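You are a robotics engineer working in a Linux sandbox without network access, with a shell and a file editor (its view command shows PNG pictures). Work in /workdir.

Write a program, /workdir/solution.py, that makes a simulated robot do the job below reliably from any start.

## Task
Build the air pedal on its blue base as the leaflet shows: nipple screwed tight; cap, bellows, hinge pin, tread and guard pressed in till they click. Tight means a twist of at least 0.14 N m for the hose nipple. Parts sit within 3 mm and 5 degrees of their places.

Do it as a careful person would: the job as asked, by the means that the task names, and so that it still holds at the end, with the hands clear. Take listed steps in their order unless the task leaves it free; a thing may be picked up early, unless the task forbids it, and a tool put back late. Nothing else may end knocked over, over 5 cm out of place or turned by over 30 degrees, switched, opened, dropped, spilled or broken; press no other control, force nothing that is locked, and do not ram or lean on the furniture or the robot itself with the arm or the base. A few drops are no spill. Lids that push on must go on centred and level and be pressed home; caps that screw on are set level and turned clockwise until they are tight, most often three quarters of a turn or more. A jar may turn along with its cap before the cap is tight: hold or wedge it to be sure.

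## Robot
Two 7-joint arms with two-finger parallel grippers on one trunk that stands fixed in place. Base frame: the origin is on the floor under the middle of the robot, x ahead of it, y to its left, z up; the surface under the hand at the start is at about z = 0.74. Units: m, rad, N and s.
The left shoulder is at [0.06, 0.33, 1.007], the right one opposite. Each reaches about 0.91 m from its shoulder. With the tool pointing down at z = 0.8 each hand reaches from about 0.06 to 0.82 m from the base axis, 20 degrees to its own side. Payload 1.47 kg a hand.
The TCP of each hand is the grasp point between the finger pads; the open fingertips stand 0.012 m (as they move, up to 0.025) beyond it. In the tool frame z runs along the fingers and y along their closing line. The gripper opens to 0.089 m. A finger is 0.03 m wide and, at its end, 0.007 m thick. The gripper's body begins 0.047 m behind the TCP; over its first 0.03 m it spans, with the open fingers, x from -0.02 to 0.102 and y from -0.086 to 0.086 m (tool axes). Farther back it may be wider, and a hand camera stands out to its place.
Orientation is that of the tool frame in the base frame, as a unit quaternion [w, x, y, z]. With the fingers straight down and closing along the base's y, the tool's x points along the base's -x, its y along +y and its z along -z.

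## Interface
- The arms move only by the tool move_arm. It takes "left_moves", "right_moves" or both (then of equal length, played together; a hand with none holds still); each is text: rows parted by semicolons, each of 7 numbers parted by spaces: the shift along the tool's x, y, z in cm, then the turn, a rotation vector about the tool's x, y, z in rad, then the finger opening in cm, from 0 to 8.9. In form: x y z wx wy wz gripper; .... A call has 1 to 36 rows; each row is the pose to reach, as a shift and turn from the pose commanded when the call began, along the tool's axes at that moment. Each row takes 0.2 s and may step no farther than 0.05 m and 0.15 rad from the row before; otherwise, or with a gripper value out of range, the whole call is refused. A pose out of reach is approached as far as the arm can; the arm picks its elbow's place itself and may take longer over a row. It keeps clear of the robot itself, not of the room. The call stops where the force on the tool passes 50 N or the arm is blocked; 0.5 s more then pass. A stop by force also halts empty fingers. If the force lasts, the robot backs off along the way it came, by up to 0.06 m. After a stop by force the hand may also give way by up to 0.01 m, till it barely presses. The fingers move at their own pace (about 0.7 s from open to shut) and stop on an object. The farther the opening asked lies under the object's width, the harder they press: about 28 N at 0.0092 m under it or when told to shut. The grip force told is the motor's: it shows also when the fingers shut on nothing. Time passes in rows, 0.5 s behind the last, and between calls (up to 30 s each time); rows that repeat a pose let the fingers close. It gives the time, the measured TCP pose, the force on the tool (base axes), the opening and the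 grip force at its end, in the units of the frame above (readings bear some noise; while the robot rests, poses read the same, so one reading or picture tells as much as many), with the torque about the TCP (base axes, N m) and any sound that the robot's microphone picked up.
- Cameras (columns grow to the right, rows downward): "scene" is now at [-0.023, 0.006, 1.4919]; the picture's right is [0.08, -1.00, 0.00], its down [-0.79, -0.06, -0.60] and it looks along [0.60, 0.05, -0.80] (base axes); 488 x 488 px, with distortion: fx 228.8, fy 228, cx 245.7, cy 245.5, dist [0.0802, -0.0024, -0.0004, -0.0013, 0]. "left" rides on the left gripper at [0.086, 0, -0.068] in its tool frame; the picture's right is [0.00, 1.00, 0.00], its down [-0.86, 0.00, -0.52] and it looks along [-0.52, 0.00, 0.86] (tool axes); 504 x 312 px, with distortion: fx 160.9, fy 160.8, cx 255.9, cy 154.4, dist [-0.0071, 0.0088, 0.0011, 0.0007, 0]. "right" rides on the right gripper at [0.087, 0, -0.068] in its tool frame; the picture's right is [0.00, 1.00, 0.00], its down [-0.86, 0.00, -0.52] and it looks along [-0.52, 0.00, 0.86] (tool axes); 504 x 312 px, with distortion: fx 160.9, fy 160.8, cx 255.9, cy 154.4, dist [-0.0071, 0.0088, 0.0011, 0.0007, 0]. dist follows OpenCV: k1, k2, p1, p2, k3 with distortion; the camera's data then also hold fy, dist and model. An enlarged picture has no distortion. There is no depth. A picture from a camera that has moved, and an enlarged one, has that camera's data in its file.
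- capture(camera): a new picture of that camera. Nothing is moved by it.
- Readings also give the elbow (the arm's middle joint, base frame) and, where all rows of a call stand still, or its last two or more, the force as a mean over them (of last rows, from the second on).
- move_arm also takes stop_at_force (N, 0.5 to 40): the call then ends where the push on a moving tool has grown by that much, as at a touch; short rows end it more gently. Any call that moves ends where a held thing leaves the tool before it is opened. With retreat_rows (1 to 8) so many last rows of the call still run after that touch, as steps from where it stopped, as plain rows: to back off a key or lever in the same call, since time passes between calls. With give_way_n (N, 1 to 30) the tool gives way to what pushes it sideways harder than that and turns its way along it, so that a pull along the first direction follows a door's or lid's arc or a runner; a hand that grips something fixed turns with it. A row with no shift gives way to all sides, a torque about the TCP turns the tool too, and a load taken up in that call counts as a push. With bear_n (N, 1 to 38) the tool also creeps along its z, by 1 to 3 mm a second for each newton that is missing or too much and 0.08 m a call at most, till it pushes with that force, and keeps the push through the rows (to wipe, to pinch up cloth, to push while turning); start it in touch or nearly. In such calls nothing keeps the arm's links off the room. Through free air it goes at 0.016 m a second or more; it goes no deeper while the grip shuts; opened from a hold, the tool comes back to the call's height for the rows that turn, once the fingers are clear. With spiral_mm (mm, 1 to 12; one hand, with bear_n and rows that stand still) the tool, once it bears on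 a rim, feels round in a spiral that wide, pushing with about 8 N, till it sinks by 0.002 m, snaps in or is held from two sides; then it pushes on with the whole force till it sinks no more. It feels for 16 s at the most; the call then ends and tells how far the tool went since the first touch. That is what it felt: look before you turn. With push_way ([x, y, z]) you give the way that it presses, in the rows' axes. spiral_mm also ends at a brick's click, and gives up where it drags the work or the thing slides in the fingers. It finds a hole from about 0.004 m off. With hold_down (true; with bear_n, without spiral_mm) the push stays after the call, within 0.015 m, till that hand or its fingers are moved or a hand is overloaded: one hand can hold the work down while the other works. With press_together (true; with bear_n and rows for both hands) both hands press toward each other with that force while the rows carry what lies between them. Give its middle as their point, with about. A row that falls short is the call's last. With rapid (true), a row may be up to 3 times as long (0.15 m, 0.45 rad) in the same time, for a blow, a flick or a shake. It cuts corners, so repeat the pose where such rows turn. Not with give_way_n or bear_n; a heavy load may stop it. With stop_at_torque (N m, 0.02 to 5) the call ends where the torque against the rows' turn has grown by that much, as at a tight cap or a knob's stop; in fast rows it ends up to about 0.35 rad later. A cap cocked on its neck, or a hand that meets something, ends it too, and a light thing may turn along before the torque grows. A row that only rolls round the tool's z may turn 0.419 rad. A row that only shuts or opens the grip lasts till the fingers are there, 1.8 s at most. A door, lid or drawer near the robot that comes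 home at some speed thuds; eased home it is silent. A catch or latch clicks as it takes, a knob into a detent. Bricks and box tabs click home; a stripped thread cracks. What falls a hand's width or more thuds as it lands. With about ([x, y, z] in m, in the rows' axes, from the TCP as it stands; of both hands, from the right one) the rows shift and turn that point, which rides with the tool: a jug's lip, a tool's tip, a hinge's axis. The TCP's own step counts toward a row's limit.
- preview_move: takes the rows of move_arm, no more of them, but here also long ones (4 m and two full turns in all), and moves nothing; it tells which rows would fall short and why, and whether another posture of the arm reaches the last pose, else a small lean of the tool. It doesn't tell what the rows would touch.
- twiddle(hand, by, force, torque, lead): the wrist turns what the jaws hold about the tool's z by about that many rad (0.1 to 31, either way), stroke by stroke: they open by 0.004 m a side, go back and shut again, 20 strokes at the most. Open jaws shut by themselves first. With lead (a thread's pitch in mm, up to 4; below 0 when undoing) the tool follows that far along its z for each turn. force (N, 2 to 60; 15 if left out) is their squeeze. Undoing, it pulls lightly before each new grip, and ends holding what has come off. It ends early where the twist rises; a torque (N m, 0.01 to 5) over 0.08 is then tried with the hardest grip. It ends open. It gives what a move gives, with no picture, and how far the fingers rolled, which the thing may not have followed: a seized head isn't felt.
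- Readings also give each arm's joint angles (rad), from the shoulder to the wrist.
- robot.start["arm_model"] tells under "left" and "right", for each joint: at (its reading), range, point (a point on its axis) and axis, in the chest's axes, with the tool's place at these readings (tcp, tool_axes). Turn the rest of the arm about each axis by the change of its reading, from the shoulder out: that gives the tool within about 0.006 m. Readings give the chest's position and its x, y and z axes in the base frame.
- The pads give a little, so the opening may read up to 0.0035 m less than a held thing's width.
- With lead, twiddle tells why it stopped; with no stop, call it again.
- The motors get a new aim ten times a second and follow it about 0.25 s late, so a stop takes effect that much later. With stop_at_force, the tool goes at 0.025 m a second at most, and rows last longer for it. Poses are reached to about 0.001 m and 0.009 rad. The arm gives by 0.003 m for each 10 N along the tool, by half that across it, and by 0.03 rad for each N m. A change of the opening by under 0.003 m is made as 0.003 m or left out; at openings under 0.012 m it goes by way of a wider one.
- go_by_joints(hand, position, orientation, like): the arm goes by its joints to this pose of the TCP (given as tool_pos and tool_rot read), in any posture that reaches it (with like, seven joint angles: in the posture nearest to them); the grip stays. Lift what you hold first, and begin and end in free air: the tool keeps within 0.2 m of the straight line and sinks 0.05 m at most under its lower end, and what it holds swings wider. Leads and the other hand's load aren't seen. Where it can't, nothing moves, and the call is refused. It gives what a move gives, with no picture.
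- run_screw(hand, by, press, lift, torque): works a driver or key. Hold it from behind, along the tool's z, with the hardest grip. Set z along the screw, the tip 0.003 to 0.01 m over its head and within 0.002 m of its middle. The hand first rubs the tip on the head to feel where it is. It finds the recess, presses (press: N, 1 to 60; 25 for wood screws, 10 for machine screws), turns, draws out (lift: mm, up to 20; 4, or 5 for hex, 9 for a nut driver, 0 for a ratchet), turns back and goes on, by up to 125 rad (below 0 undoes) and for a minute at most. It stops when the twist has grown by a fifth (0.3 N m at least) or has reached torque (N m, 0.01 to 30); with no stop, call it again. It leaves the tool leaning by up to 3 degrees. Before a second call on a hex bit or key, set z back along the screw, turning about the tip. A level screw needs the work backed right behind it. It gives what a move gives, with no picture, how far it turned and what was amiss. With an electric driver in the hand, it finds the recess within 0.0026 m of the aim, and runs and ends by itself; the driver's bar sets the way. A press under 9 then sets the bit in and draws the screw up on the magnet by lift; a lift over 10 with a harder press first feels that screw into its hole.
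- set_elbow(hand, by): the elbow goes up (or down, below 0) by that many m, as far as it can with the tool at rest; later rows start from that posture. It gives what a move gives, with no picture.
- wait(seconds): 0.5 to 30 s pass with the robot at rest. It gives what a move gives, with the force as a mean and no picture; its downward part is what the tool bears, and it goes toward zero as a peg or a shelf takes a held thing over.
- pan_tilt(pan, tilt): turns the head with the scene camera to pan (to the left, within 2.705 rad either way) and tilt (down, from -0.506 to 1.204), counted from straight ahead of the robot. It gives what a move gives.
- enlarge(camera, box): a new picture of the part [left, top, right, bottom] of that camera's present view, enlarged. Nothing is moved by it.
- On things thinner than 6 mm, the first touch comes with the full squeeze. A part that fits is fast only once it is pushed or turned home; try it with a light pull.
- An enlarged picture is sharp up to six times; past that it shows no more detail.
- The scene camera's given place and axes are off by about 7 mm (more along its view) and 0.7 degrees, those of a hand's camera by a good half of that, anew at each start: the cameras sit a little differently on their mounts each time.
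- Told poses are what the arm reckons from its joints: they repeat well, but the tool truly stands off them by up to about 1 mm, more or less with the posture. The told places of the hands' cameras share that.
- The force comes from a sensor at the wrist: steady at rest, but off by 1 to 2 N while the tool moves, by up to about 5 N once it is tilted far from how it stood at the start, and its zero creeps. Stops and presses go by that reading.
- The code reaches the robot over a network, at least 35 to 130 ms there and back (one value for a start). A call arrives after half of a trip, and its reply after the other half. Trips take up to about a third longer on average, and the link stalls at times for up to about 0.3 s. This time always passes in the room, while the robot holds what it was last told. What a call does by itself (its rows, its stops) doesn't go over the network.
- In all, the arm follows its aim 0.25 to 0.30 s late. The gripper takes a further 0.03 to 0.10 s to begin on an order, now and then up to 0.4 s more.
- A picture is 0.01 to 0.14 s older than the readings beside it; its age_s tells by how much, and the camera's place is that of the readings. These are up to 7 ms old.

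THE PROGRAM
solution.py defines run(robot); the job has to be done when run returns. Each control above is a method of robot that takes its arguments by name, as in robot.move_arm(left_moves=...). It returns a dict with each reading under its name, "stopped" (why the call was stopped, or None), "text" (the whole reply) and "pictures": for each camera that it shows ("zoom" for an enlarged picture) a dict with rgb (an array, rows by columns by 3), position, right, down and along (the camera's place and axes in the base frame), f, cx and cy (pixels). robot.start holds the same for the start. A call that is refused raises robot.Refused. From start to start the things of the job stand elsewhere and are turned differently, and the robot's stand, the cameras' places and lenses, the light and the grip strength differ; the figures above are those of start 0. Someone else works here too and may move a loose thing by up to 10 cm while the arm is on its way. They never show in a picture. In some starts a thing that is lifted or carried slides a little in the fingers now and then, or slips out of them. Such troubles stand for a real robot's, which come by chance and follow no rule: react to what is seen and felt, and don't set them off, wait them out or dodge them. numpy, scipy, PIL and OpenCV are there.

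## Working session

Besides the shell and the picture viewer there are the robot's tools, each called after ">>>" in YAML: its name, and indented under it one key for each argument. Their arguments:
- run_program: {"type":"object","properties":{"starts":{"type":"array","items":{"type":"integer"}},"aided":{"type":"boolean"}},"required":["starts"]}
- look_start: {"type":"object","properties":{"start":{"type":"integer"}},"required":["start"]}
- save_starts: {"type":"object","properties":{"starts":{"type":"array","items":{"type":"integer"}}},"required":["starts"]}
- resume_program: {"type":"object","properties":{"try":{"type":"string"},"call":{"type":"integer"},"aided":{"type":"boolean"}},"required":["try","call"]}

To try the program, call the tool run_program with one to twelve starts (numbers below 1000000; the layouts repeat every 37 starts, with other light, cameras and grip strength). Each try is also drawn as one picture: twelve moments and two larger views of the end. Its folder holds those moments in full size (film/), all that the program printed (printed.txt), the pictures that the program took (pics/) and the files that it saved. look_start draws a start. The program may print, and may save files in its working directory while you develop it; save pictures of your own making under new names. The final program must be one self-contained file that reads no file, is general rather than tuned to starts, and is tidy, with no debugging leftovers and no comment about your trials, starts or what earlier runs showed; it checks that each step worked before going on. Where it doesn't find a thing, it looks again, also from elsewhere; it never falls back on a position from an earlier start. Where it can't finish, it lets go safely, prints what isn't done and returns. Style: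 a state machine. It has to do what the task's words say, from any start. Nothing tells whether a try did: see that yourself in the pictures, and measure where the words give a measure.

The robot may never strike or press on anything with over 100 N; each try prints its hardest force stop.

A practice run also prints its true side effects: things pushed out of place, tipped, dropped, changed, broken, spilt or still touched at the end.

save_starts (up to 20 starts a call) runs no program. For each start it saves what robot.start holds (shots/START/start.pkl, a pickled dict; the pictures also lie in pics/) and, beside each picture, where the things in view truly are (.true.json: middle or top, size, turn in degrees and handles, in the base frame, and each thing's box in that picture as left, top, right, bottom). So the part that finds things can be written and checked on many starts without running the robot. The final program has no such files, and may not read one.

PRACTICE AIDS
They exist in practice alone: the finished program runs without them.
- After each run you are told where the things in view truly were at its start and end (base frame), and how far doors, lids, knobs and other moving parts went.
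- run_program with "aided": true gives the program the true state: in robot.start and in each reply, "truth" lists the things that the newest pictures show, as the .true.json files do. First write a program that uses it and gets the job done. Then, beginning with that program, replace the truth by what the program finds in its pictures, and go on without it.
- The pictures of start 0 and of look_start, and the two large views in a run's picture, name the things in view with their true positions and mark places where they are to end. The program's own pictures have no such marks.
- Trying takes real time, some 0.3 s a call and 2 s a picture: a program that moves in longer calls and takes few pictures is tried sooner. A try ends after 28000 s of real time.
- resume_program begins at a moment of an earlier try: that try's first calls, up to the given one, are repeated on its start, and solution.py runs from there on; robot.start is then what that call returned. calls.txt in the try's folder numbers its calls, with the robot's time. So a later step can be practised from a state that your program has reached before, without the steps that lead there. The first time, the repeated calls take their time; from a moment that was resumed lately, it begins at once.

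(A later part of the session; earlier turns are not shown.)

```bash
cd /workdir; ls; wc -l src/* dev/*.py; cat src/a_geom.py src/b_shapes.py
```

```text
dev
pics
runs
shots
solution.py
src
start0
tr.py
tr2.py
   352 src/a_geom.py
   108 src/b_shapes.py
   186 src/c_arm.py
   447 src/d_plan.py
    31 src/e_camera.py
   192 src/f_sight.py
   229 src/g_survey.py
   440 src/h_job.py
    43 dev/c1.py
     9 dev/e1.py
    23 dev/e2.py
    31 dev/e3.py
    33 dev/e4.py
    37 dev/e5.py
    38 dev/e6.py
    11 dev/ed.py
    21 dev/hv.py
    22 dev/ld.py
    58 dev/lib0.py
     5 dev/look.py
    16 dev/mont.py
    24 dev/ov.py
    37 dev/pf2.py
    33 dev/pfit.py
    36 dev/planall.py
     8 dev/pm.py
    22 dev/st.py
    30 dev/sv.py
    28 dev/truthpose.py
    35 dev/vt.py
    81 dev/x0.py
    11 dev/x1.py
    24 dev/x2.py
    27 dev/x3.py
    20 dev/x4.py
    25 dev/x5.py
    18 dev/x6.py
    17 dev/x7.py
    12 dev/x8.py
     7 dev/x9.py
    99 dev/z_debug.py
  2926 total
import collections
import contextlib
import enum
import functools
import itertools

import cv2
import numpy as np
from scipy.spatial import ConvexHull
from scipy.spatial.transform import Rotation

MM = 0.001
UP = np.array([0.0, 0.0, 1.0])
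rad = np.radians


# ----------------------------------------------------------------------------
# Rigid motions (4 x 4 matrices) and convex solids
# ----------------------------------------------------------------------------

def rot(w):
    return Rotation.from_rotvec(w).as_matrix()


def rotvec(R):
    return Rotation.from_matrix(R).as_rotvec()


def rot_x(a):
    c, s = np.cos(a), np.sin(a)
    return np.array([[1, 0, 0], [0, c, -s], [0, s, c]])


def rot_y(a):
    c, s = np.cos(a), np.sin(a)
    return np.array([[c, 0, s], [0, 1, 0], [-s, 0, c]])


def rot_z(a):
    c, s = np.cos(a), np.sin(a)
    return np.array([[c, -s, 0], [s, c, 0], [0, 0, 1]])


def frame(p=(0, 0, 0), R=None):
    T = np.eye(4)
    T[:3, 3] = p
    if R is not None:
        T[:3, :3] = R
    return T


def inv(T):
    return frame(-T[:3, :3].T @ T[:3, 3], T[:3, :3].T)


def carry(T, points):
    return np.asarray(points, float) @ T[:3, :3].T + T[:3, 3]


def shifted(T, d):
    T = T.copy()
    T[..., :3, 3] += d
    return T


def turned(T, w, centre):
    """T turned by the rotation vector w about a point, both in the outer frame."""
    R = rot(w)
    return frame(centre + R @ (T[:3, 3] - centre), R @ T[:3, :3])


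def unit(v):
    v = np.asarray(v, float)
    return v / (np.linalg.norm(v, axis=-1, keepdims=True) + 1e-12)


def heading(v):
    return np.arctan2(v[1], v[0])


def wrap(a):
    return (a + np.pi) % (2 * np.pi) - np.pi


def angle(u, v):
    return np.arccos(np.clip(unit(u) @ unit(v), -1, 1))


def swing(u, v):
    """The shortest rotation vector that takes direction u to direction v."""
    return unit(np.cross(u, v)) * angle(u, v)


class Solid:
    """A convex body given by its corners in mm. drawn: 2 all edges show, 1 its outline, 0 none."""

    def __init__(self, corners, drawn=2):
        self.corners = np.asarray(corners, float) * MM
        self.drawn = drawn
        hull = ConvexHull(self.corners)
        eq = hull.equations
        self.planes = eq[np.unique(np.round(eq * [1, 1, 1, 100], 4) + 0.0, axis=0, return_index=True)[1]]
        i, k = np.nonzero(hull.neighbors > np.arange(len(eq))[:, None])
        j = hull.neighbors[i, k]
        bend = np.sum(eq[i, :3] * eq[j, :3], axis=1)
        i, j, k, bend = (a[bend < 0.9999] for a in (i, j, k, bend))
        self.edges = np.stack([hull.simplices[i, (k + 1) % 3], hull.simplices[i, (k + 2) % 3]], 1)
        self.sides = np.stack([eq[i, :3], eq[j, :3]], 1)
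        self.sharp = bend < 0.85
        self.middle = (self.corners.min(0) + self.corners.max(0)) / 2
        self.half = self.corners.max(0) - self.middle
        self.radius = np.linalg.norm(self.corners - self.middle, axis=1).max()

    def gap(self, points, within):
        """How far points (3 x n) lie outside: never overstated, and closely reckoned if under within."""
        gap = np.linalg.norm(np.maximum(np.abs(points - self.middle[:, None]) - self.half[:, None], 0), axis=0)
        near = np.nonzero(gap < within)[0]
        faces = (np.ascontiguousarray(self.planes[:, :3]) @ points[:, near] + self.planes[:, 3:]).max(0)
        gap[near] = np.where(faces > 0, np.maximum(gap[near], faces), faces)
        return gap

    def hides(self, points, eye, skin=0.00015):
        a = points @ self.planes[:, :3].T + self.planes[:, 3] + skin
        b = self.planes[:, :3] @ eye + self.planes[:, 3] + skin
        t = a / np.where(np.abs(a - b) < 1e-12, 1e-12, a - b)
        enter = np.where(a > 0, np.where(b > 0, 9.0, t), 0.0).max(1)
        leave = np.where((a <= 0) & (b > 0), t, 1.0).min(1)
        return enter < leave


class Mark:
    """A closed line (mm) on a face with the given normal, such as the rim of a hole."""

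    def __init__(self, corners, normal):
        self.corners = np.asarray(corners, float) * MM
        n = len(self.corners)
        self.edges = np.stack([np.arange(n), (np.arange(n) + 1) % n], 1)
        self.normal = np.asarray(normal, float)


def ring(r, level, at=(0, 0), axis=2, n=32):
    t = (np.arange(n) + 0.5) * 2 * np.pi / n
    return np.insert(np.stack([at[0] + r * np.cos(t), at[1] + r * np.sin(t)], 1), axis, level, axis=1)


def lathe(profile, at=(0, 0), axis=2, n=32, drawn=2):
    return Solid(np.vstack([ring(r, level, at, axis, n) for r, level in profile]), drawn)


def prism(outline, low, high, axis=2, drawn=2):
    outline = np.asarray(outline, float)
    return Solid(np.vstack([np.insert(outline, axis, level, axis=1) for level in (low, high)]), drawn)


def block(x, y, z, drawn=2):
    return Solid(list(itertools.product(x, y, z)), drawn)


def arc(at, r, start, end, n=6):
    t = rad(np.linspace(start, end, n))
    return np.stack([at[0] + r * np.cos(t), at[1] + r * np.sin(t)], 1)


class Shape:
    """A rigid thing: convex solids, and marks on their faces."""

    def __init__(self, solids, marks=()):
        self.solids, self.marks = list(solids), list(marks)
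        self.corners = np.vstack([s.corners for s in self.solids + self.marks])
        self.middle = (self.corners.min(0) + self.corners.max(0)) / 2
        self.radius = np.linalg.norm(self.corners - self.middle, axis=1).max()

    def rim(self):
        """Points along the edges, some 5 mm apart."""
        ends = np.vstack([solid.corners[solid.edges] for solid in self.solids])
        points = np.vstack([np.linspace(a, b, int(np.linalg.norm(b - a) / 0.005) + 2) for a, b in ends])
        return points[np.unique(np.round(points / 0.004), axis=0, return_index=True)[1]]

    def gap(self, points, within=np.inf):
        points = np.ascontiguousarray(np.transpose(points))
        return np.min([s.gap(points, within) for s in self.solids], axis=0)

    def hides(self, points, eye):
        hidden = np.zeros(len(points), bool)
        ray = unit(points - eye)
        for s in self.solids:
            near = ~hidden & (np.linalg.norm(np.cross(ray, s.middle - eye), axis=1) < s.radius)
            if near.any():
                hidden[near] = s.hides(points[near], eye)
        return hidden

    def seen_edges(self, eye):
        """Corner pairs of the edges that face the eye, and for outline edges their outward side."""
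        pairs, outward, first = [], [], 0
        for s in self.solids:
            if s.drawn:
                ray = unit(eye - s.corners[s.edges[:, 0]])
                facing = np.einsum('eij,ej->ei', s.sides, ray)
                outline = (facing[:, 0] > 0) != (facing[:, 1] > 0)
                keep = outline | ((facing > 0.05).all(1) & s.sharp & (s.drawn == 2))
                pairs.append(s.edges[keep] + first)
                outward.append((s.sides.sum(1) * outline[:, None])[keep])
            first += len(s.corners)
        for m in self.marks:
            if unit(eye - m.corners.mean(0)) @ m.normal > 0.2:
                pairs.append(m.edges + first)
                outward.append(np.zeros((len(m.edges), 3)))
            first += len(m.corners)
        return np.vstack(pairs), np.vstack(outward)


# ----------------------------------------------------------------------------
# Pictures
# ----------------------------------------------------------------------------

class View:
    """A picture with its camera. mount: the camera's error in its own axes (shift, turn)."""

    def __init__(self, data, mount=None):
        self.rgb = np.asarray(data['rgb'])
        self.height, self.width = self.rgb.shape[:2]
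        axes = np.array([data['right'], data['down'], data['along']], float).T
        u, _, vt = np.linalg.svd(axes)
        self.told = frame(data['position'], u @ vt)
        self.f = float(data['f'])
        self.centre = np.array([data['cx'], data['cy']], float)
        self.hand = None
        self.remount(np.zeros(6) if mount is None else mount)
        self.smooth = cv2.GaussianBlur(self.rgb.astype(np.float32), (0, 0), 0.8)

    def remount(self, mount):
        self.pose = self.told @ frame(mount[:3], rot(mount[3:6]))
        self.eye = self.pose[:3, 3]

    def depth(self, points):
        return (np.asarray(points) - self.eye) @ self.pose[:3, 2]

    def project(self, points):
        q = (np.asarray(points) - self.eye) @ self.pose[:3, :3]
        return q[..., :2] / np.maximum(q[..., 2:], 1e-3) * self.f + self.centre - 0.5

    def rays(self, pixels):
        xy = (np.asarray(pixels, float) + 0.5 - self.centre) / self.f
        return np.concatenate([xy, np.ones_like(xy[..., :1])], -1) @ self.pose[:3, :3].T

    def on_level(self, pixels, z):
        d = self.rays(pixels)
        return self.eye + d * ((z - self.eye[2]) / np.minimum(d[..., 2:], -1e-3))

    def inside(self, pixels, margin=0):
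        size = np.array([self.width, self.height])
        return ((pixels >= margin) & (pixels <= size - 1 - margin)).all(-1)

    def sample(self, image, pixels):
        p = np.asarray(pixels, np.float32)
        flat = p.reshape(len(p), -1, 2)
        out = cv2.remap(image, flat[..., 0], flat[..., 1], cv2.INTER_LINEAR, borderMode=cv2.BORDER_REPLICATE)
        return out.reshape(p.shape[:-1] + image.shape[2:])


class Outline:
    """Points along the edges of a shape that a view should show."""

    def __init__(self, view, shape, pose, covers=(), spacing=5.0):
        eye = carry(inv(pose), view.eye)
        pairs, outward = shape.seen_edges(eye)
        ends = view.project(carry(pose, shape.corners))[pairs]
        length = np.minimum(np.linalg.norm(ends[:, 1] - ends[:, 0], axis=1), 2000)
        total = np.cumsum(length)
        marks = np.arange(spacing / 2, total[-1], spacing)
        k = np.searchsorted(total, marks)
        self.pairs, self.share = pairs[k], (1 - (total[k] - marks) / length[k])[:, None]
        self.outward = outward[k]
        along = unit(ends[k, 1] - ends[k, 0])
        self.normals = along[:, ::-1] * [1, -1]
        self.points = self.on(shape.corners)
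        world = carry(pose, self.points)
        self.pixels = view.project(world)
        self.keep(view.inside(self.pixels, 4) & (view.depth(world) > 0.02))
        self.keep(~shape.hides(self.points, eye))
        for other, T in covers:
            back = inv(T)
            self.keep(~other.hides(carry(back @ pose, self.points), carry(back, view.eye)))
        beyond = view.project(carry(pose, self.points + 0.0002 * self.outward)) - self.pixels
        self.normals[np.sum(beyond * self.normals, 1) < 0] *= -1

    def on(self, corners):
        return corners[self.pairs[:, 0]] * (1 - self.share) + corners[self.pairs[:, 1]] * self.share

    def keep(self, which):
        for name in ('pairs', 'share', 'outward', 'normals', 'points', 'pixels'):
            setattr(self, name, getattr(self, name)[which])

    def slopes(self, view, reach):
        """The steps in colour along each point's normal, out to reach (pixels) and one more, and where they peak."""
        steps = np.arange(-reach - 2, reach + 3)
        along = self.normals[:, ::-1] * [1, -1]
        grid = (self.pixels[:, None, None] + steps[None, :, None, None] * self.normals[:, None, None]
                + np.array([-1.5, 0, 1.5])[None, None, :, None] * along[:, None, None])
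        colour = view.sample(view.smooth, grid).mean(2) if len(grid) else np.zeros((0, len(steps), 3))
        slope = np.linalg.norm(colour[:, 2:] - colour[:, :-2], axis=2) / 2
        mid = slope[:, 1:-1]
        return slope, (mid >= slope[:, :-2]) & (mid >= slope[:, 2:])

    def search(self, view, reach):
        """Finds the nearest strong colour step across each point: sets found (pixels) and weight."""
        whole = int(np.ceil(reach))
        slope, peak = self.slopes(view, whole)
        steps = np.arange(-whole, whole + 1)
        score = peak * np.sqrt(np.minimum(slope[:, 1:-1], 25)) * np.exp(-0.5 * (steps / (0.7 * reach)) ** 2)
        k, rows = score.argmax(1), np.arange(len(score))
        a, b, c = slope[rows, k], slope[rows, k + 1], slope[rows, k + 2]
        offset = steps[k] + np.clip(0.5 * (a - c) / np.minimum(a - 2 * b + c, -1e-6), -0.5, 0.5)
        self.found = self.pixels + offset[:, None] * self.normals
        self.weight = strength(b) * peak[rows, k]


def strength(slope):
    return np.clip((slope - 2.5) / 8, 0, 1)


def derivative(function, x):
    value = function(x)
    return value, np.stack([(function(x + 1e-5 * e) - value) / 1e-5 for e in np.eye(len(x))], 1)


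def anneal(edges, J, spread):
    """The x that puts most points on edges. Each row of edges runs along a point's normal; J @ x moves the points."""
    reach, random = edges.shape[1] // 2, np.random.default_rng(0)
    rows, steps = np.arange(len(J)), np.arange(-reach, reach + 1)
    best, stray = np.zeros((1, J.shape[1])), reach / 2
    for blur in np.geomspace(max(1.0, reach / 7), 1.0, 4):
        stiffness = J.T @ J * (3 / len(J) / stray ** 2) + np.diag(np.power(spread, -2.0))
        scatter = random.standard_normal((1800, J.shape[1])) @ np.linalg.inv(np.linalg.cholesky(stiffness))
        tries = np.vstack([best, best[np.arange(1800) % len(best)] + scatter])
        near = np.max([np.roll(edges, k, 1) * np.exp(-0.5 * (k / blur) ** 2) for k in steps[np.abs(steps) < 2.5 * blur]], 0)
        near[:, [0, -1]] = 0
        score = near[rows, np.clip(np.rint(tries @ J.T).astype(int) + reach, 0, 2 * reach)].mean(1)
        best, stray = tries[np.argsort(0.008 * np.sum((tries / spread) ** 2, 1) - score)[:25]], blur
    return best[0]


def solve(residuals, x, weight, scale, spread):
    """A robust Gauss-Newton step from x, with a Gaussian prior about zero."""
    r, J = derivative(residuals, x)
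    step, stiff = np.zeros(len(x)), 1 / np.asarray(spread, float) ** 2
    for _ in range(3):
        w = weight / (1 + ((r + J @ step) / scale) ** 2) ** 2 / max(1.0, scale) ** 2
        H = J.T @ (J * w[:, None]) + np.diag(stiff)
        step = -np.linalg.solve(H, J.T @ (w * r) + stiff * x)
    return x + step


# ----------------------------------------------------------------------------
# What the things look like (mm, each in its own frame)
# ----------------------------------------------------------------------------

SIDES = (1, -1)
BOSS, STUD, POST, SLOT, HINGE = (79, 0), (-29, 0), (14, 13), (26, 48), (-74, 32)
PEG_HOLES = (29.3, 85.3)


def mirrored(half):
    return np.vstack([half, np.asarray(half) * [1, -1]])


def oblong(x, y, z):
    return [(x[0], y[0], z), (x[1], y[0], z), (x[1], y[1], z), (x[0], y[1], z)]


def base_shape():
    """Origin under the middle of the plate, x toward the boss."""
    def plate(inset, z):
        half = np.vstack([arc((-87, 48), 12 - inset, 90, 180), arc((49, 48), 12 - inset, 50, 90, 4),
                          arc((79.5, 0), 19.5 - inset, 4, 48)])
        return np.insert(mirrored(half), 2, z, axis=1)

    solids = [Solid(np.vstack([plate(0, 2), plate(0, 10), plate(1, 11)]), 1),
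              lathe([(6, 11), (6, 18.5), (4.5, 20)], STUD, drawn=1), lathe([(11.9, 11), (11.9, 23)], BOSS),
              lathe([(8, -38), (8, -36)], HINGE, axis=1)]
    marks = [Mark(ring(4.55, 23, BOSS), UP), Mark(ring(5.3, -38, HINGE, axis=1), (0, -1, 0))]
    for s in SIDES:
        solids += [lathe([(5, 11), (5, 25), (3, 27)], (POST[0], s * POST[1]), drawn=1),
                   block((-4, 56), (s * 41.5, s * 54.5), (11, 25)),
                   prism([(-87, 11), (-61, 11), (-63, 38), (-69, 42), (-79, 42), (-85, 38)], s * 30, s * 36, axis=1),
                   prism([(s * 30, 42), (s * 36, 42), (s * 36, 47)], -79, -69, axis=0)]
        solids += [prism([(-74, 11), (-74, 13.5), (x, 27.3), (x, 11)], s * 21, s * 29.8, axis=1) for x in (-88, -60)]
        marks.append(Mark(oblong((-1.5, 53.5), (s * 44, s * 52), 25), UP))
    return Shape(solids, marks)


def treadle_shape():
    """Origin in the middle of the hinge axis, x toward the toe."""
    solids = [block((0, 114.4), (-28.9, 28.9), (8.5, 11.7), drawn=1),
              block((111.9, 114.4), (-28.4, 28.4), (-13, 8.5), drawn=1)]
    marks = [Mark(ring(4.2, 11.7, (x, 0)), UP) for x in PEG_HOLES]
    for s in SIDES:
        solids += [lathe([(13.1, s * 25.3), (13.1, s * 28.7)], axis=1),
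                   block((12, 112), (s * 25.5, s * 28.7), (1, 8.5), drawn=1)]
        marks.append(Mark(ring(5, s * 28.7, axis=1), (0, s, 0)))
    return Shape(solids, marks)


def guard_shape():
    """Origin between the feet, z toward the roof, y from leg to leg."""
    solids = [block((-25, 25), (-40, 40), (92, 95))]
    for s in SIDES:
        solids += [block((-25, 25), (s * 46.5, s * 49.5), (0, 85.5)),
                   prism([(s * 49.5, 85.5), (s * 40, 95), (s * 38.7, 92), (s * 46.5, 84.2)], -25, 25, axis=0)]
    return Shape(solids)


# The round parts have z along their axis, and up once they are fitted.
SHAPES = {
    'base': base_shape(),
    'nipple': Shape([lathe([(3, -9), (4, -8), (4, 0)], drawn=1),
                     lathe([(11, 0), (12.2, 1.3), (12.2, 10.7), (11, 12)], drawn=1),
                     lathe([(3.8, 12), (3.8, 22.5), (2.7, 26)], drawn=1)]),
    'cap': Shape([lathe([(7.4, 0), (7.4, 17), (4.5, 18.8)], drawn=1)], [Mark(ring(5.2, 0), -UP)]),
    'bellows': Shape([lathe([(19, 0), (22, 4), (22, 22), (17, 29)], drawn=1)], [Mark(ring(17, 29), UP)]),
    'spring': Shape([lathe([(8.3, 0), (8.3, 29.5)], drawn=1)], [Mark(ring(5.7, 0), -UP), Mark(ring(5.7, 29.5), UP)]),
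    'treadle': treadle_shape(),
    'pin': Shape([lathe([(8.7, 0), (8.7, 15.3)], n=8), lathe([(2.2, -78.4), (3.6, -75.6), (3.6, 0)], drawn=1)]),
    'tread': Shape([block((-44, 44), (-24, 24), (2.8, 9.8), drawn=1)]
                   + [lathe([(3, 0), (4, 2.8)], (s * 28, 0), n=8, drawn=0) for s in SIDES]),
    'guard': guard_shape(),
    'board': Shape([block((-75, 75), (-55, 55), (0, 9)), lathe([(4, 9), (4, 21)], (-47, 32)),
                    lathe([(4, 9), (4, 21)], (-2, 32)), lathe([(9, 9), (9, 21)], (48, 30))]),
    'rest': Shape([block((-50, 50), (-34, 34), (0, 8))]
                  + [block((-39, 39), (s * 9, s * 17), (8, 16)) for s in SIDES]),
    'leaflet': Shape([prism([(0, 0), (3, 0), (137, 265), (134, 265)], -210, 210, axis=1, drawn=1),
                      prism([(6, 0), (193, 0), (130, 250)], -208, 208, axis=1, drawn=0)]),
}

WIDEST = 0.089


def tip_length(opening):
    """How far the fingertips stand beyond the TCP; they swing on links 55 mm long."""
    return np.sqrt(0.055 ** 2 - (opening / 2 - 0.009) ** 2) - 0.030


def hand_balls(opening):
    """Balls (x, y, z, radius, in the tool frame) that cover the hand."""
    half, tip = opening / 2 / MM, tip_length(opening) / MM
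    share = opening / WIDEST
    knuckle, elbow = np.array([half + 10, tip - 45]), np.array([45 + 34 * share, -38 - 28 * share])
    finger = list(itertools.product((-14.5, -7, 0, 7, 14.5), (half + 1, half + 5),
                                    tip - np.array([1, 6, 12, 19, 26, 32, 38]), [1]))
    finger += itertools.product((-5, 5), [half + 9.5], tip - np.array([10, 18, 26, 34]), [3])
    finger += itertools.product((-9, 0, 9), [half + 10], tip - np.array([43, 50]), [7])
    finger += [(0, *(knuckle + t * (elbow - knuckle)), 11) for t in (0.33, 0.67, 1)]
    balls = finger + [(x, -y, z, r) for x, y, z, r in finger]
    for z in (-56, -70, -88, -110, -135):
        depth = np.interp(z, (-155, -47), (30, 13))
        balls += itertools.product((-depth, depth), (-44, -29, -15, 0, 15, 29, 44), [z], [12])
    balls += itertools.product((83, 103), (-7, 7), (-70, -91), [12])
    balls += [(70, 0, -97, 13), (52, 0, -109, 13), (0, 0, -165, 48), (0, 0, -205, 50), (0, 0, -247, 55)]
    return np.array(balls, float) * MM
```

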